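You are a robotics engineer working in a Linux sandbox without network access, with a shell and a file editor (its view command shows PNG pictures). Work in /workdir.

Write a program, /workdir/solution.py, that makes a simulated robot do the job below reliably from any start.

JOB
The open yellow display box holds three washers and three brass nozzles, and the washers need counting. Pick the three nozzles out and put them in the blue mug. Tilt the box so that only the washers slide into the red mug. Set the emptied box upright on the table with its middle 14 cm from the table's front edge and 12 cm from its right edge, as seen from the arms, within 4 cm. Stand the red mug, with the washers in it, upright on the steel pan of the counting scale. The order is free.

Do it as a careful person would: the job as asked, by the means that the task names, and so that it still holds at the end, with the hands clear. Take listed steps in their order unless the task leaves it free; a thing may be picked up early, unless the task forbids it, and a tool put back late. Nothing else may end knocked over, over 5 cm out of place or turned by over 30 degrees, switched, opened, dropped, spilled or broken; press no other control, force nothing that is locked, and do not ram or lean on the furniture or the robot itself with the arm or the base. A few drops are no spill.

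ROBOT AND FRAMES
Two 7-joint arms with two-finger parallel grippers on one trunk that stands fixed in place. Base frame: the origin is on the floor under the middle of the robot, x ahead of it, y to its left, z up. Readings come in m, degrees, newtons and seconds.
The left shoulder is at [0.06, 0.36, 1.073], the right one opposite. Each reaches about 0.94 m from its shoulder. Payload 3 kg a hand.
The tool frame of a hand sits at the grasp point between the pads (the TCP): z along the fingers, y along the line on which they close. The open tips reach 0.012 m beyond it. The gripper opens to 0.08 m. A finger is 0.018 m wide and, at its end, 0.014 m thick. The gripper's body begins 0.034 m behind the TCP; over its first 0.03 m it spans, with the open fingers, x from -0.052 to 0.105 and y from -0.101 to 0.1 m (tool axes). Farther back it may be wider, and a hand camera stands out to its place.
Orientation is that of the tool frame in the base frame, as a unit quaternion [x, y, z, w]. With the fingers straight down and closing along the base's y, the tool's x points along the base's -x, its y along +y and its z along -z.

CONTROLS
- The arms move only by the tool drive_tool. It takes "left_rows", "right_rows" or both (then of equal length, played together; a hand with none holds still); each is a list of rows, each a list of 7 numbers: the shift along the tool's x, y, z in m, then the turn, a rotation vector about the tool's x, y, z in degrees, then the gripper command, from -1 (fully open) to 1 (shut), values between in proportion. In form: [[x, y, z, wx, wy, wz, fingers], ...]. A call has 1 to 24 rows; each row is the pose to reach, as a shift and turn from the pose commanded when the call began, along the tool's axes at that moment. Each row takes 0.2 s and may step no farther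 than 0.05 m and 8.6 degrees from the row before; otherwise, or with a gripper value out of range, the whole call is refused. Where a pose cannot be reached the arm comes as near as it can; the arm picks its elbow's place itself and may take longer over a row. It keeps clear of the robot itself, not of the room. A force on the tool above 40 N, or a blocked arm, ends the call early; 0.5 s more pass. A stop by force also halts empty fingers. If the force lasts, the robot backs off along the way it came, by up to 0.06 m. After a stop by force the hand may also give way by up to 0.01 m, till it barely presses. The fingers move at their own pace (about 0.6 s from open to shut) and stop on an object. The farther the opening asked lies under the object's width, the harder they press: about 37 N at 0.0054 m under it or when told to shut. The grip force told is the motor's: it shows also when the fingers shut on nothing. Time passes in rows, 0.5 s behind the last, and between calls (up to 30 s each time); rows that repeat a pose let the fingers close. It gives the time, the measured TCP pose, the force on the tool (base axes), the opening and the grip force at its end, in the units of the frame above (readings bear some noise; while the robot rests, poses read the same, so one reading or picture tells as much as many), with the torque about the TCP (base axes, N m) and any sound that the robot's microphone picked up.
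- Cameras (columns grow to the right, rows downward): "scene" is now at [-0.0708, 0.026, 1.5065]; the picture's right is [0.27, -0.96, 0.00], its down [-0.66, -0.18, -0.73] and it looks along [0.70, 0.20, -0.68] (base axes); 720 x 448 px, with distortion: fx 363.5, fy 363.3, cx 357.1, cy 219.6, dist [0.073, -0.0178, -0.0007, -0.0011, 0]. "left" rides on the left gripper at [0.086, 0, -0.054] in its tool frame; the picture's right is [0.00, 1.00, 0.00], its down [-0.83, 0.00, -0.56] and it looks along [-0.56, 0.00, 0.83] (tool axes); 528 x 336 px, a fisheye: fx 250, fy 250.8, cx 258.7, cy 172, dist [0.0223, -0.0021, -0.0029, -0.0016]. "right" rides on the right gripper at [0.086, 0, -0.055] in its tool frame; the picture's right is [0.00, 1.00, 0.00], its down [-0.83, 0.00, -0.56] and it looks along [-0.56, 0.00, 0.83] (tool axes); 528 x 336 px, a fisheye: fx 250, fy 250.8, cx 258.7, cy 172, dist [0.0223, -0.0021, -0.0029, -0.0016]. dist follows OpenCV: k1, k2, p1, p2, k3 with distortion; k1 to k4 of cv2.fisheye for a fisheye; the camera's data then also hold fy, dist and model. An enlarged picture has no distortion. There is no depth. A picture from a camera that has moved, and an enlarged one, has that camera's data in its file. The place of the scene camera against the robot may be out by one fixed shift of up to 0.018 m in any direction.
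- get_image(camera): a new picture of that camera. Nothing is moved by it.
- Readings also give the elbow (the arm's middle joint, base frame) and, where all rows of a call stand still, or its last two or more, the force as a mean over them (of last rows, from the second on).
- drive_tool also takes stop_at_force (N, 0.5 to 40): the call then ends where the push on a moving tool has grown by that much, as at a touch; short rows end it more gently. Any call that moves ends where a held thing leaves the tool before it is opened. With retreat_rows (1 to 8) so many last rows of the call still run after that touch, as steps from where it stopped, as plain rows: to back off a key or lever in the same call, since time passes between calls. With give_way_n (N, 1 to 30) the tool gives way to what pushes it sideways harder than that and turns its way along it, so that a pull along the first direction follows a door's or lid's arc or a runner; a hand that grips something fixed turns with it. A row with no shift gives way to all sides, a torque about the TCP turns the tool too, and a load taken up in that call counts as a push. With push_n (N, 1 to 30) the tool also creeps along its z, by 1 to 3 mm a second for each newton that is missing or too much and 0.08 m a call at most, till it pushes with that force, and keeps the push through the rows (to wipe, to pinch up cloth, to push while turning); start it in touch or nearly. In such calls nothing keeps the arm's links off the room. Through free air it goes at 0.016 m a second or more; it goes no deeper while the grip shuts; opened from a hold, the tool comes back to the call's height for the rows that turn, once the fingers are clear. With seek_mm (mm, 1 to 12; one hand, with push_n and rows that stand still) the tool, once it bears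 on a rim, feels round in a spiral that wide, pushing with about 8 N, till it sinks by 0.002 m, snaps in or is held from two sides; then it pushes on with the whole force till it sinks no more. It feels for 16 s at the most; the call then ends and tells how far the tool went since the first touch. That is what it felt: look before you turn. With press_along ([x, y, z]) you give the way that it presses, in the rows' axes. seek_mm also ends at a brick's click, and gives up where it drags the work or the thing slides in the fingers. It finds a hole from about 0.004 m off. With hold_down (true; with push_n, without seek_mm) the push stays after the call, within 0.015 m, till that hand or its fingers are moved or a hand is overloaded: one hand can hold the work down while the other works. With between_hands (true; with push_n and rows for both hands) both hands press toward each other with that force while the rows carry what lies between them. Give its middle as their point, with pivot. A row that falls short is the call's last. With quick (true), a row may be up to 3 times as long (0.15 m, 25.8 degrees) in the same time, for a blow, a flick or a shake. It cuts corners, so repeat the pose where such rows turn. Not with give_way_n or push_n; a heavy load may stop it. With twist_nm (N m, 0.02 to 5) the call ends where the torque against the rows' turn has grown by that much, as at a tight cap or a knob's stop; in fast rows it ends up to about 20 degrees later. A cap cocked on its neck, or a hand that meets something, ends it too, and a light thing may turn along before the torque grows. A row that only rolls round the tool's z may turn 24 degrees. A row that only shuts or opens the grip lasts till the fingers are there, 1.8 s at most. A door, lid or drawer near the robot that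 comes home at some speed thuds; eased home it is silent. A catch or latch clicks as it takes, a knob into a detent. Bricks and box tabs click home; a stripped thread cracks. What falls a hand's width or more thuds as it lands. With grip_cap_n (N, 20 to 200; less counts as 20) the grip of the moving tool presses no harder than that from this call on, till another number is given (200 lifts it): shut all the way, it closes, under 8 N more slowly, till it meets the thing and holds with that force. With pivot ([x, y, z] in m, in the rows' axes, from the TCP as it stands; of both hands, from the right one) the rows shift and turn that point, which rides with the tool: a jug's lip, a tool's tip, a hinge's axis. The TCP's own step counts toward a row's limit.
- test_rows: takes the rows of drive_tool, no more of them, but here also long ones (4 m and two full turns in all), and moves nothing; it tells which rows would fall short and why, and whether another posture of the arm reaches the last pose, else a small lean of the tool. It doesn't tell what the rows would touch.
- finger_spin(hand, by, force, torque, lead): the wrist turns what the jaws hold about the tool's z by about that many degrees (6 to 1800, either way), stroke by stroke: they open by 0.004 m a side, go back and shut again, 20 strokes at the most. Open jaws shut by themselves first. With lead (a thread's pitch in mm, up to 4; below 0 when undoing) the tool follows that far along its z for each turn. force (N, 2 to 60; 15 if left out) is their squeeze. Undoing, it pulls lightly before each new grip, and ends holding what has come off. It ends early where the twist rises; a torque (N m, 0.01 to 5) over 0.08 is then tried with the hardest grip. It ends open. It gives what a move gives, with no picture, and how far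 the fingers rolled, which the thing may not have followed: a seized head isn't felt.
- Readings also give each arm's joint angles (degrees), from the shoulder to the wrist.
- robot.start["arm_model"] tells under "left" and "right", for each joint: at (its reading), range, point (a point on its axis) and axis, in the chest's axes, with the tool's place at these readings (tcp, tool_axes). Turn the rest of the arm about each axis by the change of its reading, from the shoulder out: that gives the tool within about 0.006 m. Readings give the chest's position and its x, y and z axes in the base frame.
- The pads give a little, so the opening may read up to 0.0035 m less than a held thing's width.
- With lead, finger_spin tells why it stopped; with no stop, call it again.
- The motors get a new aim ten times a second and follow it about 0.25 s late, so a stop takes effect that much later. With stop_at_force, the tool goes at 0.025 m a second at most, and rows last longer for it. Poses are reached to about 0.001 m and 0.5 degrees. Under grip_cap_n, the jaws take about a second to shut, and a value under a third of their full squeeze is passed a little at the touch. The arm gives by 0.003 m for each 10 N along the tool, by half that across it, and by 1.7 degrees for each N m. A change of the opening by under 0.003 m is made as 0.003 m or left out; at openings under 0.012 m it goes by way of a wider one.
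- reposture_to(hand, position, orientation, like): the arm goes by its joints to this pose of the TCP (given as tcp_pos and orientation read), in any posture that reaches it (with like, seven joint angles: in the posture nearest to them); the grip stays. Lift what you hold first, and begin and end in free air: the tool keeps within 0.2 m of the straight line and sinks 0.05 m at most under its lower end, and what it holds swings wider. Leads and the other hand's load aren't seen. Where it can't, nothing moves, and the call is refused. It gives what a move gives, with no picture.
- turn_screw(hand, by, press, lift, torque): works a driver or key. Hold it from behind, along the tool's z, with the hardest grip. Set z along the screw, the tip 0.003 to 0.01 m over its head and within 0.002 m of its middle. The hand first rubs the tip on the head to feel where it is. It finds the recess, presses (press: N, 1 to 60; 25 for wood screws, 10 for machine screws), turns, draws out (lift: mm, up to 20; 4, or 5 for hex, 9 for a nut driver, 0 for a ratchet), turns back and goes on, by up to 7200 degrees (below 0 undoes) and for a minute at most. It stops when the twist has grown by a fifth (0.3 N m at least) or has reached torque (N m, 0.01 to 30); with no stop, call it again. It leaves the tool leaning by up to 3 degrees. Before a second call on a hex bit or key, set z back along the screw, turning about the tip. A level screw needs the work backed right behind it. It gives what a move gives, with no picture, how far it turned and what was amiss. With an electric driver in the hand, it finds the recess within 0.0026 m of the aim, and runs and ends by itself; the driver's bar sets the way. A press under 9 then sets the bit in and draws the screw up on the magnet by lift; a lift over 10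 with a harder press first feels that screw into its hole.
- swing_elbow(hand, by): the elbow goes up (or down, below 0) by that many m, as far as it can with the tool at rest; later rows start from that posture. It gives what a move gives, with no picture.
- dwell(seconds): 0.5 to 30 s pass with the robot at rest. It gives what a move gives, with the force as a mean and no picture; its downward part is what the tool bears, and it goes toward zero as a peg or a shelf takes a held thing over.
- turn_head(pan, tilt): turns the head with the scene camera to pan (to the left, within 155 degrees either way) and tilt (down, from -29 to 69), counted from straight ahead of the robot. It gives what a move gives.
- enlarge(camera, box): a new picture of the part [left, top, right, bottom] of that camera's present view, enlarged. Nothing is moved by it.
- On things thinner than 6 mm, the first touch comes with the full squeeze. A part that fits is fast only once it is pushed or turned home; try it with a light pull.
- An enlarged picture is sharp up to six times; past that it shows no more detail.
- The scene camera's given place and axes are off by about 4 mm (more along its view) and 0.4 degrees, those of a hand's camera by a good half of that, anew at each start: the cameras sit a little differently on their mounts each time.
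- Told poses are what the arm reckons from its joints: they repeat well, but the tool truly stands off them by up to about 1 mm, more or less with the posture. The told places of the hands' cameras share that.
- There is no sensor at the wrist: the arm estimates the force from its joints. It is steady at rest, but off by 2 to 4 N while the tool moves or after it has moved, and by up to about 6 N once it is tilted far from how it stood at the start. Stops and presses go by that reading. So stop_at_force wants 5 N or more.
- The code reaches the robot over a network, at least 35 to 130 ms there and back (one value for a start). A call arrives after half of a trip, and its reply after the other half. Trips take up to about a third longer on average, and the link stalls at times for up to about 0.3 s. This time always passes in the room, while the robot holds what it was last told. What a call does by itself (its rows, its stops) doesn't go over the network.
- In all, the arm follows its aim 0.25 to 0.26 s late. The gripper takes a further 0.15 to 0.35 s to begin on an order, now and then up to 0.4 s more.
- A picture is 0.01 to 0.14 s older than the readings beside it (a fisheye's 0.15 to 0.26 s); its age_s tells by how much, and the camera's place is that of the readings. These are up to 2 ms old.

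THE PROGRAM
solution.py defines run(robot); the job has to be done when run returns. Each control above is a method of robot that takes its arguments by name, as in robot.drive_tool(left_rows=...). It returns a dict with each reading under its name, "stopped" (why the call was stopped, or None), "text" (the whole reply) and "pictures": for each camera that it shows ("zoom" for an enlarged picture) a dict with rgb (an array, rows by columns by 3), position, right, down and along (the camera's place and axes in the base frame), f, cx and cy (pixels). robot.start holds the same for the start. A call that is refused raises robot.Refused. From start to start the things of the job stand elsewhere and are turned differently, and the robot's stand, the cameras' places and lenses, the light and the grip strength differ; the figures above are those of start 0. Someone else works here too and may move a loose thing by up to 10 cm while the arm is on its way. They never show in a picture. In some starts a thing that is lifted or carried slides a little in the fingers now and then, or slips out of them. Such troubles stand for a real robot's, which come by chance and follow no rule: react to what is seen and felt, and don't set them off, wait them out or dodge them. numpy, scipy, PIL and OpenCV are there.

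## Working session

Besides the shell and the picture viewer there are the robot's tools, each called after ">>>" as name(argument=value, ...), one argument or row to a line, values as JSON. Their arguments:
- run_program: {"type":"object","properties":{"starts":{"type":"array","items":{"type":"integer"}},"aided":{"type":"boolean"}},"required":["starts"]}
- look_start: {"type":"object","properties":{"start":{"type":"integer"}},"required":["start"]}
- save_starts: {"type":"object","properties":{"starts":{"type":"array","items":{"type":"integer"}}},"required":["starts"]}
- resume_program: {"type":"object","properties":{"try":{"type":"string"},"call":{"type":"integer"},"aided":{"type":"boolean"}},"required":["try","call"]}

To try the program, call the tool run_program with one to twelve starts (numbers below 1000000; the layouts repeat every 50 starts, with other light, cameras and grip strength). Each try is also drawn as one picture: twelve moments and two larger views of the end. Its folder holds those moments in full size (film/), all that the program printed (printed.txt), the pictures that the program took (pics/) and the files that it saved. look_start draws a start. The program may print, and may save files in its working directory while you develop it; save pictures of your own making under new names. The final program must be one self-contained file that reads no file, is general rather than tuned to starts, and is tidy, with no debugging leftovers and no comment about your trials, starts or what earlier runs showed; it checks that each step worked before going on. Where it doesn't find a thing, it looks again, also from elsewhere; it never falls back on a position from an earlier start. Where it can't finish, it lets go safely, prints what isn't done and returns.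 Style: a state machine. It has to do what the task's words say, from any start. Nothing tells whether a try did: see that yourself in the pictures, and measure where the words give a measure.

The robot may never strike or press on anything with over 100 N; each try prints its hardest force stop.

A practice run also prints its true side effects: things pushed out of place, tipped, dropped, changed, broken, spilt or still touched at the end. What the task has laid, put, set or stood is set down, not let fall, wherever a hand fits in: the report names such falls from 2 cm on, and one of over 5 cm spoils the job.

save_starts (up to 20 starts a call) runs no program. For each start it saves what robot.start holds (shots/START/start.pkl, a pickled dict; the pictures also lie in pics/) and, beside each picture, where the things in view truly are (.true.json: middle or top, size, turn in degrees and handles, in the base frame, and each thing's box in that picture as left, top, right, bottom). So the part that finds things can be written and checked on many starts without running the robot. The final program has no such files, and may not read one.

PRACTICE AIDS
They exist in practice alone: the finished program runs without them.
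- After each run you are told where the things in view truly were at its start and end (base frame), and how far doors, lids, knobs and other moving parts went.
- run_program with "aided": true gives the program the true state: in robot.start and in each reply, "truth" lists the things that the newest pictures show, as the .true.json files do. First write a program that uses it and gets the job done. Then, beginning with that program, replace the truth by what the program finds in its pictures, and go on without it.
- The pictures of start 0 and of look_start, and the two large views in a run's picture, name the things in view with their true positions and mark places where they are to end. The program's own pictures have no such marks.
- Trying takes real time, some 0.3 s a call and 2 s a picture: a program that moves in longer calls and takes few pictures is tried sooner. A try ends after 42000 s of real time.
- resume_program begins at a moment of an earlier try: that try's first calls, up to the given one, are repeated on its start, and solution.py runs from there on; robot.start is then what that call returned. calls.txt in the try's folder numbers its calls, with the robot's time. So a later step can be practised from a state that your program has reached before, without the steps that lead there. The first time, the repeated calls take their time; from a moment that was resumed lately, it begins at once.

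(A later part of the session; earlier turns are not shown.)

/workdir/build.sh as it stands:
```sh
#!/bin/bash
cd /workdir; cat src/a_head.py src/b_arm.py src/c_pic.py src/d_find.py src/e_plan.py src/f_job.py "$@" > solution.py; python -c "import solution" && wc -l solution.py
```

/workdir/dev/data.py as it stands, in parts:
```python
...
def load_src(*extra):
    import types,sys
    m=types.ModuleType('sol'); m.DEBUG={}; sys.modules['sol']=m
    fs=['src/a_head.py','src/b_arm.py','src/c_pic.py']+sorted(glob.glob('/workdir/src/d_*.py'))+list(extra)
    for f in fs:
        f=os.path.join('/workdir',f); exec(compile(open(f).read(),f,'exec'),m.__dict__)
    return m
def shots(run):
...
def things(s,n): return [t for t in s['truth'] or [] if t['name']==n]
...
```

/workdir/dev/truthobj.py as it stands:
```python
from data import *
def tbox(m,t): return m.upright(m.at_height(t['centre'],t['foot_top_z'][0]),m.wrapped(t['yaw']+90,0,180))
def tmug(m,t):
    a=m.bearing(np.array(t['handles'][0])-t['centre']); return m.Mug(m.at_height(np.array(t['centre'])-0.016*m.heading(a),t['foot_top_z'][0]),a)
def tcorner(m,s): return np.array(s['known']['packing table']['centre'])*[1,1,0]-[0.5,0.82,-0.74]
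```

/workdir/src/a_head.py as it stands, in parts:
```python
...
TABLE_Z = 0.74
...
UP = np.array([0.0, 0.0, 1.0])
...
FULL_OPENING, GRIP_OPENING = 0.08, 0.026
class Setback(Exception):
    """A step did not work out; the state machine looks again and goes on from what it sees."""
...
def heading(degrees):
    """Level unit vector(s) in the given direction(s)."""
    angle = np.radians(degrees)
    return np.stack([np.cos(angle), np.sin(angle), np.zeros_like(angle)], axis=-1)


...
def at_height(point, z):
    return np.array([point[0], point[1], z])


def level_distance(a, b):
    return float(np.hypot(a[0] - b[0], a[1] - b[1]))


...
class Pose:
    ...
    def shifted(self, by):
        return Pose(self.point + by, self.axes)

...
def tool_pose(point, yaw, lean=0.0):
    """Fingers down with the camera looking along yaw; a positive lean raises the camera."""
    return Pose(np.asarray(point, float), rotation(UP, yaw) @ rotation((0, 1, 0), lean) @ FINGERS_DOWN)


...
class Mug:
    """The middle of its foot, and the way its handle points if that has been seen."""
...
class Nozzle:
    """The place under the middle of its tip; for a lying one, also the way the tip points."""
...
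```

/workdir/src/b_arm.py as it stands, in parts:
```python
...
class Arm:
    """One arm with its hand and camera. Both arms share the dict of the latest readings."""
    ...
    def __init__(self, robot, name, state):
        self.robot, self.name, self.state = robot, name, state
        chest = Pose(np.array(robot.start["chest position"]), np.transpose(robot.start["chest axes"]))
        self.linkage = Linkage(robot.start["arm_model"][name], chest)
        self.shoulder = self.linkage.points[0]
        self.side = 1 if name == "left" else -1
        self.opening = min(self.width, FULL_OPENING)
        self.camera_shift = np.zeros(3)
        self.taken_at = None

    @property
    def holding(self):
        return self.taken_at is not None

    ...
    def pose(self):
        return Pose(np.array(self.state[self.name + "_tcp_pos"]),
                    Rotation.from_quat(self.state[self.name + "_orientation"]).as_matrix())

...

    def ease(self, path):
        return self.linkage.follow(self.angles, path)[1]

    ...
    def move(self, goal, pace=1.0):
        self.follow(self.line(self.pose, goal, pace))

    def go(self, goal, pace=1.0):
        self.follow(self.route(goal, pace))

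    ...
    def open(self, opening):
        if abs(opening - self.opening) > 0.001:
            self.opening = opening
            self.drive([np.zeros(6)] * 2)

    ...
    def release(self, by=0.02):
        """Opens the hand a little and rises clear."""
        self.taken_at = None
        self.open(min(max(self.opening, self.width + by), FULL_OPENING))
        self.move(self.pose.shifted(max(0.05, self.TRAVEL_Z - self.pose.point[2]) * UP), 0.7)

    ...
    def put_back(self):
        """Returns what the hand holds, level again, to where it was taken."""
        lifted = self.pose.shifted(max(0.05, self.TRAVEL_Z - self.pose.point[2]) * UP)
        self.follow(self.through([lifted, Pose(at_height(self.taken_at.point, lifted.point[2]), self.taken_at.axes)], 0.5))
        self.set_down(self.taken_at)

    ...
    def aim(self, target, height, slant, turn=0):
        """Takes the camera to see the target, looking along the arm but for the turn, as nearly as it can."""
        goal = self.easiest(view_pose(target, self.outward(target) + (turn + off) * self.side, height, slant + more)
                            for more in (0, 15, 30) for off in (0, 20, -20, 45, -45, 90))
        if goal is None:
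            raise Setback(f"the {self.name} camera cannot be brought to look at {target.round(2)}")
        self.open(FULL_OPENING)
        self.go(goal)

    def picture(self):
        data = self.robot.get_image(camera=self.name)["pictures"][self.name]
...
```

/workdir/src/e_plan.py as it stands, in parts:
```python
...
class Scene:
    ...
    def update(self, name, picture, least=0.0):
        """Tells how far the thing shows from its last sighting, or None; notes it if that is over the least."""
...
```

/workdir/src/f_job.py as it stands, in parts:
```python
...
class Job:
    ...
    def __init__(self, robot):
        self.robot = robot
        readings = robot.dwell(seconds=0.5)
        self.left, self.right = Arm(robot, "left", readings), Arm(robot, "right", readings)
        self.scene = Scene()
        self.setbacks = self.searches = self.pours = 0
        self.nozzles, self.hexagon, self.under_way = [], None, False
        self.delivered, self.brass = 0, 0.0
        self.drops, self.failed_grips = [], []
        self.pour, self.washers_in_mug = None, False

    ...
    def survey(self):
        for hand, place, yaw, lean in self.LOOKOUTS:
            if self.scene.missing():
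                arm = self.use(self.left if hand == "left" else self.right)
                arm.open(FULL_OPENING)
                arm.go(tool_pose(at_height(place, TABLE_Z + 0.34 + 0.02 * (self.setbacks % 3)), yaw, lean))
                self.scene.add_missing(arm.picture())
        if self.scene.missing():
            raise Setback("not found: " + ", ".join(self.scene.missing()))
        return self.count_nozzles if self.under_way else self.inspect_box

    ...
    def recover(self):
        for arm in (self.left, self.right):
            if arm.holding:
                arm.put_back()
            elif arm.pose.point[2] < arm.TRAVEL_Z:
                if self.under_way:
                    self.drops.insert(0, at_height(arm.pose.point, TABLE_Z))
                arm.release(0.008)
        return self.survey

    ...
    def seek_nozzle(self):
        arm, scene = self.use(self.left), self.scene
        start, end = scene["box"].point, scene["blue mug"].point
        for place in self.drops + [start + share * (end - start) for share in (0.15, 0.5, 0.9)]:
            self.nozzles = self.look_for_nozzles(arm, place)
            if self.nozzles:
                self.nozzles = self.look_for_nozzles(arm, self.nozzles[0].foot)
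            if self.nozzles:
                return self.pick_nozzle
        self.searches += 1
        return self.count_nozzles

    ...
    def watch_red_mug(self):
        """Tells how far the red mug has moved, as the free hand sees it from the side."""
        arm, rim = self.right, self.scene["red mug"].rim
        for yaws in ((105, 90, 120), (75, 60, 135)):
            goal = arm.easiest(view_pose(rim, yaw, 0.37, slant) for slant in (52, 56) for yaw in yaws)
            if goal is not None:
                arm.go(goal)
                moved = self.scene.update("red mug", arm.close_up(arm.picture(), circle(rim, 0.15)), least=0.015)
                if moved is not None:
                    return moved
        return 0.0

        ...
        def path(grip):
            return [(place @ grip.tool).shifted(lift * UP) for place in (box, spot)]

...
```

```bash
cd /workdir && ls runs/011_start0/pics | grep -v json | tr '\n' ' '; python - <<'EOF'
import sys; sys.path.insert(0,'/workdir/dev')
from truthobj import *
for s in shots('runs/011_start0'):
    if s['cam']=='right': print(s['file'][-14:],np.round(s['meta']['position'],2),np.round(s['meta']['along'],2),s['who'][:3])
EOF
cat dev/mont.py
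```

```text
000_left.png 000_right.png 000_scene.png 005_right.png 009_left.png 012_left.png 016_right.png 017_zoom.png 020_right.png 021_zoom.png 026_right.png 042_left.png 043_zoom.png 046_left.png 047_zoom.png 053_left.png 060_left.png 069_left.png 070_zoom.png 074_left.png 075_zoom.png 077_left.png 078_zoom.png 083_left.png 095_left.png 096_zoom.png 099_left.png 100_zoom.png 103_left.png 104_zoom.png 108_left.png 114_left.png 124_left.png 125_zoom.png 128_left.png 129_zoom.png 132_left.png 133_zoom.png 136_left.png 137_zoom.png 140_left.png 141_zoom.png 143_left.png 144_zoom.png 146_left.png 147_zoom.png 157_left.png 165_left.png 166_zoom.png 168_left.png 169_zoom.png 171_left.png 172_zoom.png 176_left.png 179_left.png 188_right.png 189_zoom.png 205_left.png 206_zoom.png 208_left.png 209_zoom.png 213_left.png 214_zoom.png 216_left.png 219_left.png 231_left.png 233_left.png 234_zoom.png 237_left.png 238_zoom.png /000_right.png [ 0.39 -0.26  1.2 ] [ 0.56  0.   -0.83] ['_run_code', '_run_module_as_main']
/005_right.png [ 0.43 -0.2   1.15] [ 0.33 -0.   -0.94] ['picture', 'survey', 'g']
/016_right.png [ 0.76 -0.23  0.99] [ 0.12  0.46 -0.88] ['picture', 'look_at', 'look_into_box']
/020_right.png [ 0.85 -0.16  0.99] [-0.47 -0.   -0.88] ['picture', 'look_at', 'look_into_box']
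/026_right.png [ 0.72 -0.25  0.9 ] [ 0.    0.56 -0.83] ['picture', 'recheck', 'take_box']
/188_right.png [ 0.61 -0.41  1.19] [-0.23  0.84 -0.5 ] ['picture', 'watch_red_mug', 'empty_box']
import sys
from PIL import Image
def mont(files,cols,out='/workdir/dev/m.png',scale=1):
    ims=[Image.open(f).convert('RGB') if isinstance(f,str) else Image.fromarray(f) for f in files]
    ims=[m.resize((int(m.width*scale),int(m.height*scale)),Image.LANCZOS) for m in ims]
    w=max(m.width for m in ims); rows=[ims[i:i+cols] for i in range(0,len(ims),cols)]
    W=Image.new('RGB',(w*cols,sum(max(m.height for m in r) for r in rows))); y=0
    for r in rows:
        for i,m in enumerate(r): W.paste(m,(w*i,y))
        y+=max(m.height for m in r)
    W.save(out)
if __name__=='__main__': mont(sys.argv[3:],int(sys.argv[1]),scale=float(sys.argv[2]))
```

View /workdir/runs/011_start0/film/11_481s.png

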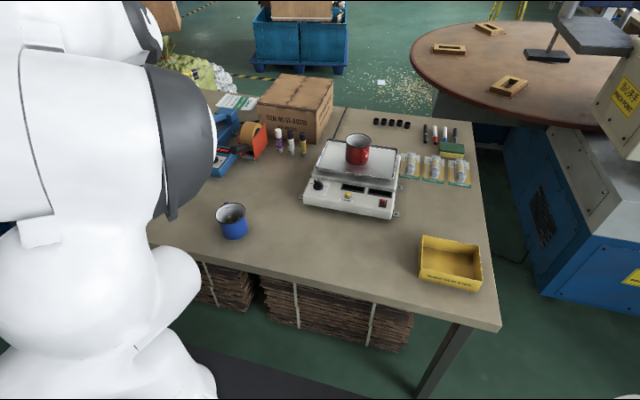

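```bash
cd /workdir && python - <<'EOF'
p='/workdir/src/b_arm.py'; s=open(p).read()
s=s.replace('''        self.taken_at = None

    @property
    def holding''','''        self.taken_at = None
        self.drops = []

    @property
    def holding''')
s=s.replace('''            self.taken_at = None
            raise Setback(f"the {self.name} hand lost''','''            self.taken_at = None
            self.drops.insert(0, at_height(self.pose.point, TABLE_Z))
            raise Setback(f"the {self.name} hand lost''')
open(p,'w').write(s)
p='/workdir/src/f_job.py'; s=open(p).read()
s=s.replace('''        self.drops, self.failed_grips = [], []
''','''        self.failed_grips = []
''')
s=s.replace('''            elif arm.pose.point[2] < arm.TRAVEL_Z:
                if self.under_way:
                    self.drops.insert(0, at_height(arm.pose.point, TABLE_Z))
                arm.release(0.008)''','''            elif arm.opening == 0:
                arm.release(0.008)''')
s=s.replace("for place in self.drops + [","for place in arm.drops + [")
open(p,'w').write(s)

p='/workdir/src/b_arm.py'; s=open(p).read()
s=s.replace('''        self.open(FULL_OPENING)
        self.go(goal)

    def picture''','''        self.go_to_look(goal)

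    def go_to_look(self, goal):
        """Goes to the pose with the fingers out of the camera's way; they open only above the things."""
        if self.opening < FULL_OPENING and self.pose.point[2] < self.TRAVEL_Z - 0.005:
            self.move(self.raised(0))
        self.open(FULL_OPENING)
        self.go(goal)

    def picture''')
s=s.replace('''        self.move(self.pose.shifted(max(0.05, self.TRAVEL_Z - self.pose.point[2]) * UP), 0.7)''','''        self.move(self.raised(0.05), 0.7)''')
s=s.replace('''        lifted = self.pose.shifted(max(0.05, self.TRAVEL_Z - self.pose.point[2]) * UP)
''','''        lifted = self.raised(0.05)
''')
s=s.replace('''    def ease(self, path):''','''    def raised(self, least):
        """The pose straight above the present one that is clear of the things."""
        return self.pose.shifted(max(least, self.TRAVEL_Z - self.pose.point[2]) * UP)

    def ease(self, path):''')
open(p,'w').write(s)
p='/workdir/src/f_job.py'; s=open(p).read()
s=s.replace('''                arm.open(FULL_OPENING)
                arm.go(tool_pose(at_height(place''','''                arm.go_to_look(tool_pose(at_height(place''')
s=s.replace('''                arm.go(goal)
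                moved = self.scene.update("red mug"''','''                arm.go_to_look(goal)
                moved = self.scene.update("red mug"''')
open(p,'w').write(s)
EOF
./build.sh dev/aid_state.py dev/aid_log.py
cat > dev/ev.py <<'EOF'
"""Belief against truth for aided-logged runs: python dev/ev.py runs/012_*"""
import sys; sys.path.insert(0,'/workdir/dev')
from truthobj import *
m=load_src()
for r in sys.argv[1:]:
    L=pickle.load(open(r+'/log.pkl','rb')); W={}; err={}; jumps=[]; held=False; note=[]
    def up(k,v): err[k]=max(err.get(k,0),v)
    for i,e in enumerate(L):
        for t in e.get('truth') or []:
            n=t['name']
            if n=='enamel mug':
                g=tmug(m,t)
                if 'red mug' not in W and 'blue mug' not in W:
                    G=sorted((tmug(m,u) for x in L[:12] for u in x.get('truth') or [] if u['name']==n),key=lambda g:g.point[1]); W['red mug'],W['blue mug']=G[0].point,G[-1].point
                k='red mug' if g.point[2]>0.75 else min(('red mug','blue mug'),key=lambda k:m.level_distance(W[k],g.point))
                if m.level_distance(W[k],g.point)>0.008 and g.point[2]<0.75: jumps.append((i,k,round(m.level_distance(W[k],g.point),3)))
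                W[k]=g.point
            elif n=='display box': W['box']=tbox(m,t).point; W['tilt']=t['tilt']
            elif n=='packing table': W["table's corner"]=np.array(t['centre'])*[1,1,0]-[0.5,0.82,-0.74]
            elif n=='scale pan': W['pan']=np.array(t.get('top',t.get('centre')))
        if e.get('truth') and e['call'] in('get_image','enlarge'): N=[t for t in e['truth'] if t['name']=='glue nozzle']; Wa=[t for t in e['truth'] if t['name']=='washer']
        b=e.get('belief')
        if b:
            st=b['state']; S=b['seen']
            if st=='inspect_box' and 'box' in S:
                up('box',m.level_distance(S['box'][0],W['box']))
            if st in('inspect_box','seek_nozzle'):
                for f,l in b['nozzles']:
                    z=m.Nozzle(f,l); c=f if l is None else f-0.0115*m.heading(l)
                    up('noz',min([m.level_distance(c,t['centre']) for t in N] or [1]))
            if st in('carry_nozzle','count_nozzles') and 'blue mug' in S: up('blue',m.level_distance(S['blue mug'][0],W['blue mug']))
            if st in('bring_box_to_mug','check_washers','carry_mug') and 'red mug' in S: up('red',m.level_distance(S['red mug'][0],W['red mug']))
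            if st=='count_nozzles': inb=sum(m.level_distance(t['centre'],W['blue mug'])<0.035 for t in N); tb=[t['tilt'] for t in N if m.level_distance(t['centre'],W['blue mug'])<0.035]
            if st=='check_washers': note.append(f"washers in red {sum(m.level_distance(t['centre'],W['red mug'])<0.035 for t in Wa)}/{len(Wa)}")
            last=b
    F=max(np.linalg.norm(e.get(h+'_contact_force',[0])) for e in L for h in('left','right'))
    print(r.split('/')[-1],'err mm',{k:round(v*1000,1) for k,v in err.items()},f"in blue {inb} {tb}",*note,f"mark {1000*m.level_distance(W['box'],W[chr(116)+'able'+chr(39)+'s corner']+[.14,.12,0]):.0f}",
          f"pan {((W['red mug']-W['pan'])[:2]*1000).round()}",'shift',(last['shifts'][0]*1000).round(),'jumps',jumps,f"F {F:.0f}")
EOF
python dev/ev.py runs/011_*
```

```text
1476 solution.py
011_start0 err mm {'box': 2.4, 'noz': 138.6, 'blue': 3.1, 'red': 4.8} in blue 3 [0, 0, 0] washers in red 3/3 mark 5 pan [-2.  5.] shift [ 0. -1. -1.] jumps [] F 7
011_start1 err mm {'box': 2.3, 'noz': 3.4, 'blue': 3.8, 'red': 3.0} in blue 3 [0, 0, 0] washers in red 3/3 mark 5 pan [-3.  1.] shift [-4.  0. -1.] jumps [] F 6
```

>>> run_program(
  starts=[2,3,4,5,6,7],
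  aided=true,
)

```text
start 2: the program ran to its end; ended at 422 s after 174 calls; force stops 0; side effects: none; picture: runs/012_start2/film.png
truly, at the start (base frame, m): glue nozzle middle [0.725, -0.12, 0.766], turned 90.0 degrees; enamel mug middle [0.594, 0.417, 0.78], turned 74.0 degrees; glue nozzle middle [0.735, -0.16, 0.766], turned 90.0 degrees; glue nozzle middle [0.725, -0.2, 0.766], turned 90.0 degrees; display box middle [0.73, -0.16, 0.765], turned -90.0 degrees; enamel mug middle [0.564, 0.178, 0.78], turned 95.0 degrees; packing table middle [0.85, 0.52, 0.37], turned 90.0 degrees; scale pan top [0.825, 0.14, 0.82], turned -90.0 degrees; counting scale tare button middle [0.654, 0.14, 0.796], slid to -0.0 (shut 0.0, open 0.004); counting scale article dial middle [0.67, 0.245, 0.801], turned to 0.0 degrees (shut 0.0, open 120.0); counting scale power switch middle [0.64, 0.025, 0.804], turned to -0.0 degrees (shut 0.0, open 56.0)
truly, at the end (base frame, m): enamel mug middle [0.592, 0.418, 0.78], turned 70.0 degrees; glue nozzle middle [0.595, 0.427, 0.77], turned -160.0 degrees; display box middle [0.495, -0.177, 0.765], turned -90.0 degrees; enamel mug middle [0.819, 0.155, 0.86], turned 95.0 degrees; packing table middle [0.85, 0.52, 0.37], turned 90.0 degrees; scale pan top [0.825, 0.14, 0.819], turned -90.0 degrees
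truly, parts that move: counting scale tare button slides from 0 (shut) to 4 (open) mm: -0 at the start, -0 to -0 on the way, -0 at the end; counting scale article dial turns from 0 (shut) to 120 (open) degrees: 0 at the start, 0 to 0 on the way, 0 at the end; counting scale power switch turns from 0 (shut) to 56 (open) degrees: -0 at the start, -0 to -0 on the way, -0 at the end; counting scale pan slides from 0 (shut) to 16 (open) mm: 1.5 at the start, 1.5 to 4.2 on the way, 2.3 at the end; bag sealer time dial turns from 0 (shut) to 140 (open) degrees: 0 at the start, 0 to 0 on the way, 0 at the end
   note 129 310.7 ['heard: thud']
The job is done.

start 3: the program ran to its end; ended at 423 s after 172 calls; force stops 0; side effects: none; picture: runs/012_start3/film.png
truly, at the start (base frame, m): glue nozzle middle [0.725, -0.07, 0.766], turned 90.0 degrees; enamel mug middle [0.499, 0.251, 0.78], turned -167.0 degrees; glue nozzle middle [0.735, -0.11, 0.766], turned 90.0 degrees; glue nozzle middle [0.725, -0.15, 0.766], turned 90.0 degrees; display box middle [0.73, -0.11, 0.765], turned -90.0 degrees; enamel mug middle [0.553, 0.062, 0.78], turned -178.0 degrees; washer middle [0.765, -0.15, 0.745], turned 90.0 degrees; washer middle [0.695, -0.11, 0.745], turned 90.0 degrees; washer middle [0.765, -0.07, 0.745], turned 90.0 degrees; packing table middle [0.85, 0.57, 0.37], turned 90.0 degrees; scale pan top [0.825, 0.19, 0.82], turned -90.0 degrees; counting scale tare button middle [0.654, 0.19, 0.796], slid to -0.0 (shut 0.0, open 0.004); counting scale article dial middle [0.67, 0.295, 0.801], turned to 0.0 degrees (shut 0.0, open 120.0); counting scale power switch middle [0.64, 0.075, 0.804], turned to -0.0 degrees (shut 0.0, open 56.0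); counting scale pan middle [0.825, 0.19, 0.819], slid to 0.0015 (shut 0.0, open 0.016)
truly, at the end (base frame, m): enamel mug middle [0.503, 0.251, 0.78], turned -166.0 degrees; glue nozzle middle [0.526, 0.245, 0.766], turned 115.0 degrees; glue nozzle middle [0.525, 0.269, 0.766], turned -120.0 degrees; display box middle [0.489, -0.129, 0.765], turned -90.0 degrees; enamel mug middle [0.816, 0.183, 0.86], turned -143.0 degrees; packing table middle [0.85, 0.57, 0.37], turned 90.0 degrees; scale pan top [0.825, 0.19, 0.819], turned -90.0 degrees
truly, parts that move: counting scale tare button slides from 0 (shut) to 4 (open) mm: -0 at the start, -0 to -0 on the way, -0 at the end; counting scale article dial turns from 0 (shut) to 120 (open) degrees: 0 at the start, 0 to 0 on the way, 0 at the end; counting scale power switch turns from 0 (shut) to 56 (open) degrees: -0 at the start, -0 to -0 on the way, -0 at the end; counting scale pan slides from 0 (shut) to 16 (open) mm: 1.5 at the start, 1.5 to 3.8 on the way, 2.3 at the end
   note 126 308.8 ['heard: thud, thud']
The job is done.

start 4: the program ran to its end; ended at 417 s after 173 calls; force stops 0; side effects: none; picture: runs/012_start4/film.png
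truly, at the start (base frame, m): glue nozzle middle [0.775, -0.12, 0.766], turned 90.0 degrees; enamel mug middle [0.493, 0.358, 0.78], turned -90.0 degrees; glue nozzle middle [0.785, -0.16, 0.766], turned 90.0 degrees; glue nozzle middle [0.775, -0.2, 0.766], turned 90.0 degrees; display box middle [0.78, -0.16, 0.765], turned -90.0 degrees; enamel mug middle [0.626, 0.062, 0.78], turned 81.0 degrees; packing table middle [0.9, 0.52, 0.37], turned 90.0 degrees; scale pan top [0.875, 0.14, 0.82], turned -90.0 degrees; counting scale article dial middle [0.72, 0.245, 0.801], turned to 0.0 degrees (shut 0.0, open 120.0); counting scale tare button middle [0.704, 0.14, 0.796], slid to -0.0 (shut 0.0, open 0.004)
truly, at the end (base frame, m): enamel mug middle [0.491, 0.356, 0.78], turned -95.0 degrees; glue nozzle middle [0.5, 0.357, 0.766], turned 119.0 degrees; glue nozzle middle [0.499, 0.383, 0.766], turned -126.0 degrees; display box middle [0.544, -0.176, 0.765], turned -90.0 degrees; enamel mug middle [0.872, 0.155, 0.86], turned 82.0 degrees; packing table middle [0.9, 0.52, 0.37], turned 90.0 degrees; scale pan top [0.875, 0.14, 0.819], turned -90.0 degrees
truly, parts that move: counting scale article dial turns from 0 (shut) to 120 (open) degrees: 0 at the start, 0 to 0 on the way, 0 at the end; counting scale tare button slides from 0 (shut) to 4 (open) mm: -0 at the start, -0 to -0 on the way, -0 at the end; counting scale power switch turns from 0 (shut) to 56 (open) degrees: -0 at the start, -0 to -0 on the way, -0 at the end; counting scale pan slides from 0 (shut) to 16 (open) mm: 1.5 at the start, 1.5 to 4.1 on the way, 2.3 at the end; bag sealer time dial turns from 0 (shut) to 140 (open) degrees: 0 at the start, 0 to 0 on the way, 0 at the end
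   note 129 307.8 ['heard: thud']
The job is done.

start 5: the program ran to its end; ended at 437 s after 177 calls; force stops 0; side effects: none; picture: runs/012_start5/film.png
truly, at the start (base frame, m): glue nozzle middle [0.725, -0.12, 0.766], turned 90.0 degrees; enamel mug middle [0.481, 0.35, 0.78], turned -93.0 degrees; glue nozzle middle [0.735, -0.16, 0.766], turned 90.0 degrees; glue nozzle middle [0.725, -0.2, 0.766], turned 90.0 degrees; display box middle [0.73, -0.16, 0.765], turned -90.0 degrees; enamel mug middle [0.54, -0.039, 0.78], turned 168.0 degrees; washer middle [0.765, -0.2, 0.745], turned 90.0 degrees; washer middle [0.695, -0.16, 0.745], turned 90.0 degrees; washer middle [0.765, -0.12, 0.745], turned 90.0 degrees; packing table middle [0.85, 0.52, 0.37], turned 90.0 degrees; scale pan top [0.825, 0.14, 0.82], turned -90.0 degrees; counting scale article dial middle [0.67, 0.245, 0.801], turned to 0.0 degrees (shut 0.0, open 120.0); counting scale tare button middle [0.654, 0.14, 0.796], slid to -0.0 (shut 0.0, open 0.004); counting scale power switch middle [0.64, 0.025, 0.804], turned to -0.0 degrees (shut 0.0, open 56.0)
truly, at the end (base frame, m): glue nozzle middle [0.483, 0.376, 0.766], turned -131.0 degrees; enamel mug middle [0.481, 0.351, 0.78], turned -93.0 degrees; glue nozzle middle [0.492, 0.352, 0.766], turned 121.0 degrees; display box middle [0.489, -0.18, 0.765], turned -90.0 degrees; enamel mug middle [0.811, 0.134, 0.86], turned -147.0 degrees; packing table middle [0.85, 0.52, 0.37], turned 90.0 degrees; scale pan top [0.825, 0.14, 0.819], turned -90.0 degrees
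truly, parts that move: counting scale article dial turns from 0 (shut) to 120 (open) degrees: 0 at the start, 0 to 0 on the way, 0 at the end; counting scale tare button slides from 0 (shut) to 4 (open) mm: -0 at the start, -0 to -0 on the way, -0 at the end; counting scale power switch turns from 0 (shut) to 56 (open) degrees: -0 at the start, -0 to -0 on the way, -0 at the end; counting scale pan slides from 0 (shut) to 16 (open) mm: 1.5 at the start, 1.5 to 4.1 on the way, 2.3 at the end; bag sealer time dial turns from 0 (shut) to 140 (open) degrees: 0 at the start, 0 to 0 on the way, 0 at the end
   note 131 321.3 ['heard: thud']
The job is done.

start 6: the program ran to its end; ended at 444 s after 175 calls; force stops 0; side effects: none; picture: runs/012_start6/film.png
truly, at the start (base frame, m): glue nozzle middle [0.675, -0.12, 0.766], turned 90.0 degrees; enamel mug middle [0.431, 0.254, 0.78], turned -90.0 degrees; glue nozzle middle [0.685, -0.16, 0.766], turned 90.0 degrees; glue nozzle middle [0.675, -0.2, 0.766], turned 90.0 degrees; display box middle [0.68, -0.16, 0.765], turned -90.0 degrees; enamel mug middle [0.497, 0.046, 0.78], turned -131.0 degrees; washer middle [0.715, -0.2, 0.745], turned 90.0 degrees; washer middle [0.645, -0.16, 0.745], turned 90.0 degrees; washer middle [0.715, -0.12, 0.745], turned 90.0 degrees; packing table middle [0.8, 0.52, 0.37], turned 90.0 degrees; scale pan top [0.775, 0.14, 0.82], turned -90.0 degrees; counting scale article dial middle [0.62, 0.245, 0.801], turned to 0.0 degrees (shut 0.0, open 120.0); counting scale tare button middle [0.604, 0.14, 0.796], slid to -0.0 (shut 0.0, open 0.004)
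truly, at the end (base frame, m): enamel mug middle [0.433, 0.253, 0.78], turned -92.0 degrees; glue nozzle middle [0.443, 0.256, 0.766], turned 124.0 degrees; glue nozzle middle [0.441, 0.281, 0.766], turned 61.0 degrees; display box middle [0.441, -0.173, 0.765], turned -90.0 degrees; enamel mug middle [0.78, 0.135, 0.86], turned -58.0 degrees; packing table middle [0.8, 0.52, 0.37], turned 90.0 degrees; scale pan top [0.775, 0.14, 0.819], turned -90.0 degrees; bag sealer time dial middle [0.675, 0.665, 0.791], turned to 0.0 degrees (shut 0.0, open 140.0)
truly, parts that move: counting scale article dial turns from 0 (shut) to 120 (open) degrees: 0 at the start, 0 to 0 on the way, 0 at the end; counting scale tare button slides from 0 (shut) to 4 (open) mm: -0 at the start, -0 to -0 on the way, -0 at the end; bag sealer time dial turns from 0 (shut) to 140 (open) degrees: 0 at the start, 0 to 0 on the way, 0 at the end; counting scale power switch turns from 0 (shut) to 56 (open) degrees: -0 at the start, -0 to -0 on the way, -0 at the end; counting scale pan slides from 0 (shut) to 16 (open) mm: 1.5 at the start, 1.5 to 4 on the way, 2.3 at the end
The job is done.

start 7: the program ran to its end; ended at 422 s after 172 calls; force stops 0; side effects: none; picture: runs/012_start7/film.png
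truly, at the start (base frame, m): glue nozzle middle [0.775, -0.12, 0.766], turned 90.0 degrees; enamel mug middle [0.587, 0.288, 0.78], turned -104.0 degrees; glue nozzle middle [0.785, -0.16, 0.766], turned 90.0 degrees; glue nozzle middle [0.775, -0.2, 0.766], turned 90.0 degrees; display box middle [0.78, -0.16, 0.765], turned -90.0 degrees; enamel mug middle [0.546, 0.058, 0.78], turned -46.0 degrees; washer middle [0.815, -0.2, 0.745], turned 90.0 degrees; washer middle [0.815, -0.12, 0.745], turned 90.0 degrees; packing table middle [0.9, 0.52, 0.37], turned 90.0 degrees; scale pan top [0.875, 0.14, 0.82], turned -90.0 degrees; counting scale article dial middle [0.72, 0.245, 0.801], turned to 0.0 degrees (shut 0.0, open 120.0); counting scale tare button middle [0.704, 0.14, 0.796], slid to -0.0 (shut 0.0, open 0.004)
truly, at the end (base frame, m): enamel mug middle [0.587, 0.29, 0.78], turned -103.0 degrees; glue nozzle middle [0.597, 0.322, 0.766], turned -121.0 degrees; display box middle [0.539, -0.181, 0.765], turned -90.0 degrees; enamel mug middle [0.88, 0.132, 0.86], turned -59.0 degrees; packing table middle [0.9, 0.52, 0.37], turned 90.0 degrees; scale pan top [0.875, 0.14, 0.819], turned -90.0 degrees
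truly, parts that move: counting scale article dial turns from 0 (shut) to 120 (open) degrees: 0 at the start, 0 to 0 on the way, 0 at the end; counting scale tare button slides from 0 (shut) to 4 (open) mm: -0 at the start, -0 to -0 on the way, -0 at the end; counting scale power switch turns from 0 (shut) to 56 (open) degrees: -0 at the start, -0 to -0 on the way, -0 at the end; counting scale pan slides from 0 (shut) to 16 (open) mm: 1.5 at the start, 1.5 to 4.2 on the way, 2.3 at the end
The job is done.
```

```bash
cd /workdir; python dev/ev.py runs/012_*; python - <<'EOF'
import pickle,glob,numpy as np
for r in sorted(glob.glob('runs/012_*')):
    L=pickle.load(open(r+'/log.pkl','rb'))
    print(r[-7:],[ (e['who'][4][:5] if e['who'][2]=='<genexpr>' else '',round(e['left_tcp_pos'][2],3),bool(e['stopped'])) for e in L if e['call']=='drive_tool' and 'stop_at_force' in e['kw'] and 'lower_nozzle' in e['who']], [round(e['brass'],2) if 'brass' in e else '' for e in []], [w for w in open(r+'/states.txt').read().split() if 'count' in w])
    print('   widths',[round(e['left_gripper_width']*1000,1) for e in L if e['call']=='drive_tool' and 'grip_cap_n' in e['kw']])
EOF
```

```text
012_start2 err mm {'box': 1.2, 'noz': 3.7, 'blue': 2.4, 'red': 2.2} in blue 3 [0, 0, 37] washers in red 3/3 mark 6 pan [-5. -1.] shift [-2.  2.  0.] jumps [] F 8
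012_start3 err mm {'box': 2.0, 'noz': 3.5, 'blue': 2.0, 'red': 0.7} in blue 3 [0, 0, 0] washers in red 3/3 mark 1 pan [4. 3.] shift [0. 1. 1.] jumps [] F 8
012_start4 err mm {'box': 1.1, 'noz': 2.8, 'blue': 2.8, 'red': 3.2} in blue 3 [0, 0, 0] washers in red 3/3 mark 6 pan [-5. -1.] shift [-2.  2. -3.] jumps [] F 4
012_start5 err mm {'box': 1.9, 'noz': 2.6, 'blue': 2.4, 'red': 2.1} in blue 3 [0, 0, 0] washers in red 3/3 mark 1 pan [-1.  3.] shift [-4.  3.  2.] jumps [] F 6
012_start6 err mm {'box': 1.6, 'noz': 2.7, 'blue': 2.5, 'red': 1.3} in blue 3 [0, 0, 0] washers in red 3/3 mark 7 pan [-3.  9.] shift [-2.  0. -1.] jumps [] F 6
012_start7 err mm {'box': 1.9, 'noz': 2.7, 'blue': 2.8, 'red': 2.4} in blue 3 [0, 0, 0] washers in red 3/3 mark 1 pan [-3.  6.] shift [-3.  1. -1.] jumps [] F 4
_start2 [('lower', 0.791, False), ('lower', 0.79, False), ('lower', 0.794, True), ('lower', 0.793, False)] [] ['49:count_nozzles=1,0.10', '73:count_nozzles=2,0.20', '100:count_nozzles=3,0.36']
   widths [80.1, 8.7, 8.7, 9.0, 2.5, 3.9]
_start3 [('lower', 0.792, False), ('lower', 0.793, True), ('lower', 0.793, False), ('lower', 0.791, False)] [] ['49:count_nozzles=1,0.10', '73:count_nozzles=2,0.20', '98:count_nozzles=3,0.30']
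   widths [80.0, 9.4, 9.4, 9.8, 2.6, 4.6]
_start4 [('lower', 0.791, False), ('lower', 0.795, True), ('lower', 0.795, True), ('lower', 0.791, False)] [] ['50:count_nozzles=1,0.10', '75:count_nozzles=2,0.20', '101:count_nozzles=3,0.30']
   widths [79.9, 8.9, 8.9, 8.9, 2.6, 4.3]
_start5 [('lower', 0.791, False), ('lower', 0.795, True), ('lower', 0.794, True), ('lower', 0.793, True), ('lower', 0.793, False)] [] ['50:count_nozzles=1,0.10', '75:count_nozzles=2,0.20', '102:count_nozzles=3,0.30']
   widths [79.9, 9.4, 9.4, 9.7, 2.5, 4.7]
_start6 [('lower', 0.791, False), ('lower', 0.796, True), ('lower', 0.795, True), ('lower', 0.791, False)] [] ['50:count_nozzles=1,0.10', '74:count_nozzles=2,0.20', '102:count_nozzles=3,0.37']
   widths [80.1, 9.5, 9.5, 9.8, 2.5, 3.6]
_start7 [('lower', 0.791, False), ('lower', 0.79, False), ('lower', 0.791, False)] [] ['49:count_nozzles=1,0.11', '73:count_nozzles=2,0.20', '99:count_nozzles=3,0.30']
   widths [79.9, 9.4, 9.4, 9.4, 2.5, 4.3]
```

```bash
cd /workdir && python - <<'EOF'
import pickle
T={}
for i in range(40):
    s=pickle.load(open(f'shots/{i}/start.pkl','rb')); T[tuple(round(v,3) for v in s['left_tcp_pos']+s['right_tcp_pos'])]=i
print(len(T))
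open('dev/aid_which.py','w').write("\n\n_STARTS = %r\ndef _which(robot):\n    key = np.r_[robot.start['left_tcp_pos'], robot.start['right_tcp_pos']]\n    return min(_STARTS.items(), key=lambda kv: np.abs(key - kv[0]).max())[1]\n"%T)
EOF
cat > dev/aid_trouble.py <<'EOF'


# development hook: feigns moved things and forces drops.  (state, nth entry, kind, argument)
def _shift(job, name, by):
    by = np.array([*by, 0.0]); t = job.scene.seen[name]
    job.scene.seen[name] = Mug(t.point + by, t.handle) if isinstance(t, Mug) else t.shifted(by)
    if name == "box": job.nozzles = [Nozzle(n.foot + by, n.lying) for n in job.nozzles]
_DROP = []
_play = Arm.play
def _dropping_play(self, path, **options):
    if _DROP and self.holding and len(path) > 3:
        share = _DROP.pop(); cut = max(1, int(share * len(path)))
        _play(self, path[:cut], **options)
        print("INJECT drop at", self.pose.point.round(3))
        for g in (-0.2, 1.0): self.state.update(self.robot.drive_tool(**{self.name + "_rows": [[0, 0, 0, 0, 0, 0, g]] * 5}))
        return _play(self, path[cut:] or path[-1:], **options)
    return _play(self, path, **options)
Arm.play = _dropping_play
def _inject():
    import functools, collections
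    count = collections.Counter()
    for name in "inspect_box fetch_box pick_nozzle carry_nozzle lower_nozzle plan_pour bring_box_to_mug plan_mug_carry carry_mug set_box_down check_washers empty_box".split():
        def wrap(f):
            @functools.wraps(f)
            def g(self, *a):
                count[f.__name__] += 1
                for state, nth, kind, arg in _PLAN.get(_which(self.robot), ()):
                    if state == f.__name__ and nth == count[state]:
                        if kind == "drop": _DROP.append(arg)
                        elif kind == "call": arg(self)
                        else: print("INJECT", state, kind, arg); _shift(self, kind, arg)
                return f(self, *a)
            return g
        setattr(Job, name, wrap(getattr(Job, name)))
_inject()
EOF
cat > /tmp/plan.py <<'EOF'


_PLAN = {
 8: [("fetch_box", 1, "box", (-0.07, 0.06)), ("pick_nozzle", 1, "box", (0.07, 0.07)), ("carry_nozzle", 1, "blue mug", (0.07, 0.07)), ("plan_pour", 1, "red mug", (-0.06, 0.07)), ("plan_mug_carry", 1, "red mug", (-0.09, -0.03))],
 9: [("inspect_box", 1, "box", (-0.1, 0.0)), ("pick_nozzle", 2, "box", (-0.015, 0.01)), ("carry_nozzle", 2, "blue mug", (-0.1, 0.0)), ("carry_nozzle", 4, "blue mug", (0.0, 0.1)), ("plan_pour", 1, "red mug", (0.02, -0.02)), ("carry_mug", 1, "red mug", (0.0, 0.1))],
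 10: [("fetch_box", 1, "drop", 0.6), ("carry_nozzle", 1, "drop", 0.42), ("carry_nozzle", 3, "drop", 0.98), ("bring_box_to_mug", 1, "drop", 0.15), ("carry_mug", 1, "drop", 0.12)],
 11: [("carry_nozzle", 1, "drop", 0.3), ("carry_nozzle", 2, "drop", 0.65), ("carry_nozzle", 3, "drop", 0.8), ("set_box_down", 1, "drop", 0.97), ("carry_mug", 1, "drop", 0.97)],
}
EOF
./build.sh dev/aid_which.py /tmp/plan.py dev/aid_trouble.py dev/aid_state.py dev/aid_log.py
```

```text
40
1525 solution.py
```

>>> run_program(
  starts=[8,9,10,11],
  aided=true,
)

```text
start 8: the program ran to its end; ended at 641 s after 263 calls; force stops 0; side effects: none; picture: runs/013_start8/film.png
truly, at the start (base frame, m): glue nozzle middle [0.725, -0.07, 0.766], turned 90.0 degrees; enamel mug middle [0.438, 0.227, 0.78], turned -156.0 degrees; glue nozzle middle [0.735, -0.11, 0.766], turned 90.0 degrees; glue nozzle middle [0.725, -0.15, 0.766], turned 90.0 degrees; display box middle [0.73, -0.11, 0.765], turned -90.0 degrees; enamel mug middle [0.581, 0.048, 0.78], turned 83.0 degrees; washer middle [0.765, -0.15, 0.745], turned 90.0 degrees; washer middle [0.695, -0.11, 0.745], turned 90.0 degrees; washer middle [0.765, -0.07, 0.745], turned 90.0 degrees; packing table middle [0.85, 0.57, 0.37], turned 90.0 degrees; scale pan top [0.825, 0.19, 0.82], turned -90.0 degrees; counting scale tare button middle [0.654, 0.19, 0.796], slid to -0.0 (shut 0.0, open 0.004); counting scale power switch middle [0.64, 0.075, 0.804], turned to -0.0 degrees (shut 0.0, open 56.0); counting scale article dial middle [0.67, 0.295, 0.801], turned to 0.0 degrees (shut 0.0, open 120.0)
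truly, at the end (base frame, m): glue nozzle middle [0.459, 0.223, 0.766], turned 157.0 degrees; enamel mug middle [0.437, 0.228, 0.78], turned -157.0 degrees; glue nozzle middle [0.463, 0.247, 0.766], turned -159.0 degrees; display box middle [0.489, -0.132, 0.765], turned -90.0 degrees; enamel mug middle [0.823, 0.206, 0.86], turned 77.0 degrees; packing table middle [0.85, 0.57, 0.37], turned 90.0 degrees; scale pan top [0.825, 0.19, 0.819], turned -90.0 degrees
truly, parts that move: counting scale tare button slides from 0 (shut) to 4 (open) mm: -0 at the start, -0 to -0 on the way, -0 at the end; counting scale power switch turns from 0 (shut) to 56 (open) degrees: -0 at the start, -0 to -0 on the way, -0 at the end; counting scale article dial turns from 0 (shut) to 120 (open) degrees: 0 at the start, 0 to 0 on the way, 0 at the end; counting scale pan slides from 0 (shut) to 16 (open) mm: 1.5 at the start, 1.5 to 3.4 on the way, 2.3 at the end
INJECT fetch_box box (-0.07, 0.06)
fetch_box: the box has been moved
INJECT pick_nozzle box (0.07, 0.07)
pick_nozzle: the box has been moved
INJECT carry_nozzle blue mug (0.07, 0.07)
   note 110 250.8 ['stopped in row 5 (left hand): the held thing left the tool; the commanded pose is now the measured one']
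carry_nozzle: the left hand lost what it held
INJECT plan_pour red mug (-0.06, 0.07)
empty_box: the red mug has been moved
INJECT plan_mug_carry red mug (-0.09, -0.03)
carry_mug: the red mug has been moved
The job is done.

start 9: the program ran to its end; ended at 537 s after 221 calls; force stops 0; side effects: none; picture: runs/013_start9/film.png
truly, at the start (base frame, m): glue nozzle middle [0.725, -0.12, 0.766], turned 90.0 degrees; enamel mug middle [0.541, 0.41, 0.78], turned 132.0 degrees; glue nozzle middle [0.735, -0.16, 0.766], turned 90.0 degrees; glue nozzle middle [0.725, -0.2, 0.766], turned 90.0 degrees; display box middle [0.73, -0.16, 0.765], turned -90.0 degrees; enamel mug middle [0.485, 0.172, 0.78], turned -139.0 degrees; washer middle [0.695, -0.16, 0.745], turned 90.0 degrees; washer middle [0.765, -0.12, 0.745], turned 90.0 degrees; packing table middle [0.85, 0.52, 0.37], turned 90.0 degrees; scale pan top [0.825, 0.14, 0.82], turned -90.0 degrees; counting scale article dial middle [0.67, 0.245, 0.801], turned to 0.0 degrees (shut 0.0, open 120.0); counting scale tare button middle [0.654, 0.14, 0.796], slid to -0.0 (shut 0.0, open 0.004); counting scale power switch middle [0.64, 0.025, 0.804], turned to -0.0 degrees (shut 0.0, open 56.0)
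truly, at the end (base frame, m): enamel mug middle [0.541, 0.411, 0.78], turned 133.0 degrees; glue nozzle middle [0.561, 0.415, 0.766], turned -120.0 degrees; display box middle [0.491, -0.173, 0.765], turned -90.0 degrees; enamel mug middle [0.831, 0.133, 0.86], turned -49.0 degrees; packing table middle [0.85, 0.52, 0.37], turned 90.0 degrees; scale pan top [0.825, 0.14, 0.819], turned -90.0 degrees
truly, parts that move: counting scale article dial turns from 0 (shut) to 120 (open) degrees: 0 at the start, 0 to 0 on the way, 0 at the end; counting scale tare button slides from 0 (shut) to 4 (open) mm: -0 at the start, -0 to -0 on the way, -0 at the end; counting scale power switch turns from 0 (shut) to 56 (open) degrees: -0 at the start, -0 to -0 on the way, -0 at the end; counting scale pan slides from 0 (shut) to 16 (open) mm: 1.5 at the start, 1.5 to 3.6 on the way, 2.3 at the end; bag sealer time dial turns from 0 (shut) to 140 (open) degrees: 0 at the start, 0 to 0 on the way, 0 at the end
INJECT inspect_box box (-0.1, 0.0)
inspect_box: the left camera cannot be brought to look at [ 0.73 -0.16  0.79]
INJECT pick_nozzle box (-0.015, 0.01)
pick_nozzle: the box has been moved
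INJECT carry_nozzle blue mug (-0.1, 0.0)
INJECT carry_nozzle blue mug (0.0, 0.1)
INJECT plan_pour red mug (0.02, -0.02)
empty_box: the red mug has been moved
   note 174 421.2 ['heard: thud']
INJECT carry_mug red mug (0.0, 0.1)
The job is done.

start 10: the program ran to its end; ended at 604 s after 262 calls; force stops 0; side effects: display box was dropped, not set down; display box was let fall 10 cm into its place; picture: runs/013_start10/film.png
truly, at the start (base frame, m): glue nozzle middle [0.725, -0.12, 0.766], turned 90.0 degrees; enamel mug middle [0.518, 0.364, 0.78], turned 101.0 degrees; glue nozzle middle [0.735, -0.16, 0.766], turned 90.0 degrees; glue nozzle middle [0.725, -0.2, 0.766], turned 90.0 degrees; display box middle [0.73, -0.16, 0.765], turned -90.0 degrees; enamel mug middle [0.407, 0.192, 0.78], turned -84.0 degrees; washer middle [0.765, -0.2, 0.745], turned 90.0 degrees; washer middle [0.695, -0.16, 0.745], turned 90.0 degrees; washer middle [0.765, -0.12, 0.745], turned 90.0 degrees; packing table middle [0.85, 0.52, 0.37], turned 90.0 degrees; scale pan top [0.825, 0.14, 0.82], turned -90.0 degrees; counting scale article dial middle [0.67, 0.245, 0.801], turned to 0.0 degrees (shut 0.0, open 120.0); counting scale tare button middle [0.654, 0.14, 0.796], slid to -0.0 (shut 0.0, open 0.004); counting scale power switch middle [0.64, 0.025, 0.804], turned to -0.0 degrees (shut 0.0, open 56.0)
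truly, at the end (base frame, m): glue nozzle middle [0.539, 0.328, 0.766], turned 103.0 degrees; enamel mug middle [0.518, 0.362, 0.78], turned 103.0 degrees; glue nozzle middle [0.53, 0.355, 0.754], turned 165.0 degrees; display box middle [0.49, -0.183, 0.765], turned -90.0 degrees; enamel mug middle [0.817, 0.153, 0.86], turned 120.0 degrees; packing table middle [0.85, 0.52, 0.37], turned 90.0 degrees; scale pan top [0.825, 0.14, 0.819], turned -90.0 degrees
truly, parts that move: counting scale article dial turns from 0 (shut) to 120 (open) degrees: 0 at the start, 0 to 0 on the way, 0 at the end; counting scale tare button slides from 0 (shut) to 4 (open) mm: -0 at the start, -0 to -0 on the way, -0 at the end; counting scale power switch turns from 0 (shut) to 56 (open) degrees: -0 at the start, -0 to -0 on the way, -0 at the end; counting scale pan slides from 0 (shut) to 16 (open) mm: 1.5 at the start, 1.5 to 3.8 on the way, 2.3 at the end; bag sealer time dial turns from 0 (shut) to 140 (open) degrees: 0 at the start, 0 to 0 on the way, 0 at the end
INJECT drop at [ 0.623 -0.181  0.795]
INJECT drop at [ 0.479 -0.062  0.88 ]
   note 46 110.2 ['heard: thud']
carry_nozzle: the left hand lost what it held
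INJECT drop at [0.524 0.348 0.879]
carry_nozzle: the left hand lost what it held
INJECT drop at [ 0.404 -0.148  0.878]
   note 162 367.0 ['heard: thud']
bring_box_to_mug: the left hand lost what it held
   note 222 514.8 ['stopped in row 8 (left hand): the held thing left the tool; the commanded pose is now the measured one']
carry_mug: the left hand lost what it held
The job is done.

start 11: the program ran to its end; ended at 575 s after 268 calls; force stops 0; side effects: none; picture: runs/013_start11/film.png
truly, at the start (base frame, m): glue nozzle middle [0.675, -0.12, 0.766], turned 90.0 degrees; enamel mug middle [0.494, 0.371, 0.78], turned -135.0 degrees; glue nozzle middle [0.685, -0.16, 0.766], turned 90.0 degrees; glue nozzle middle [0.675, -0.2, 0.766], turned 90.0 degrees; display box middle [0.68, -0.16, 0.765], turned -90.0 degrees; enamel mug middle [0.508, 0.191, 0.78], turned -74.0 degrees; washer middle [0.715, -0.2, 0.745], turned 90.0 degrees; washer middle [0.645, -0.16, 0.745], turned 90.0 degrees; washer middle [0.715, -0.12, 0.745], turned 90.0 degrees; packing table middle [0.8, 0.52, 0.37], turned 90.0 degrees; scale pan top [0.775, 0.14, 0.82], turned -90.0 degrees; counting scale article dial middle [0.62, 0.245, 0.801], turned to 0.0 degrees (shut 0.0, open 120.0); counting scale pan middle [0.775, 0.14, 0.819], slid to 0.0015 (shut 0.0, open 0.016); counting scale tare button middle [0.604, 0.14, 0.796], slid to -0.0 (shut 0.0, open 0.004); counting scale power switch middle [0.59, 0.025, 0.804], turned to -0.0 degrees (shut 0.0, open 56.0)
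truly, at the end (base frame, m): glue nozzle middle [0.444, 0.302, 0.762], turned 88.0 degrees; enamel mug middle [0.494, 0.371, 0.78], turned -135.0 degrees; glue nozzle middle [0.374, -0.135, 0.766], turned 51.0 degrees; glue nozzle middle [0.389, 0.18, 0.762], turned 81.0 degrees; display box middle [0.408, -0.19, 0.765], turned -90.0 degrees; enamel mug middle [0.508, 0.191, 0.78], turned -74.0 degrees; washer middle [0.443, -0.232, 0.745], turned 90.0 degrees; washer middle [0.373, -0.192, 0.745], turned 90.0 degrees; washer middle [0.443, -0.151, 0.745], turned 90.0 degrees; packing table middle [0.8, 0.52, 0.37], turned 90.0 degrees; scale pan top [0.775, 0.14, 0.82], turned -90.0 degrees; bag sealer time dial middle [0.675, 0.665, 0.791], turned to 0.0 degrees (shut 0.0, open 140.0)
truly, parts that move: counting scale article dial turns from 0 (shut) to 120 (open) degrees: 0 at the start, 0 to 0 on the way, 0 at the end; counting scale pan slides from 0 (shut) to 16 (open) mm: 1.5 at the start, 1.5 to 1.5 on the way, 1.5 at the end; counting scale tare button slides from 0 (shut) to 4 (open) mm: -0 at the start, -0 to -0 on the way, -0 at the end; counting scale power switch turns from 0 (shut) to 56 (open) degrees: -0 at the start, -0 to -0 on the way, -0 at the end; bag sealer time dial turns from 0 (shut) to 140 (open) degrees: 0 at the start, 0 to 0 on the way, 0 at the end
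INJECT drop at [ 0.389 -0.138  0.88 ]
   note 43 103.8 ['heard: thud']
carry_nozzle: the left hand lost what it held
INJECT drop at [0.38  0.182 0.879]
   note 65 154.0 ['heard: thud']
carry_nozzle: the left hand lost what it held
INJECT drop at [0.445 0.301 0.881]
   note 87 205.2 ['heard: thud']
carry_nozzle: the left hand lost what it held
pick_nozzle: the left hand met something before it had reached its grip
pick_nozzle: the left hand met something before it had reached its grip
pick_nozzle: the left hand met something before it had reached its grip
pick_nozzle: the left hand met something before it had reached its grip
pick_nozzle: the left hand met something before it had reached its grip
pick_nozzle: the left hand met something before it had reached its grip
pick_nozzle: the left hand met something before it had reached its grip
pick_nozzle: the left hand met something before it had reached its grip
pick_nozzle: the left hand met something before it had reached its grip
pick_nozzle: the left hand met something before it had reached its grip
pick_nozzle: the box does not show under the hand
pick_nozzle: the left hand met something before it had reached its grip
Not done: three nozzles in the blue mug; the washers in the red mug; the box on its mark; the red mug on the scale's pan
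```

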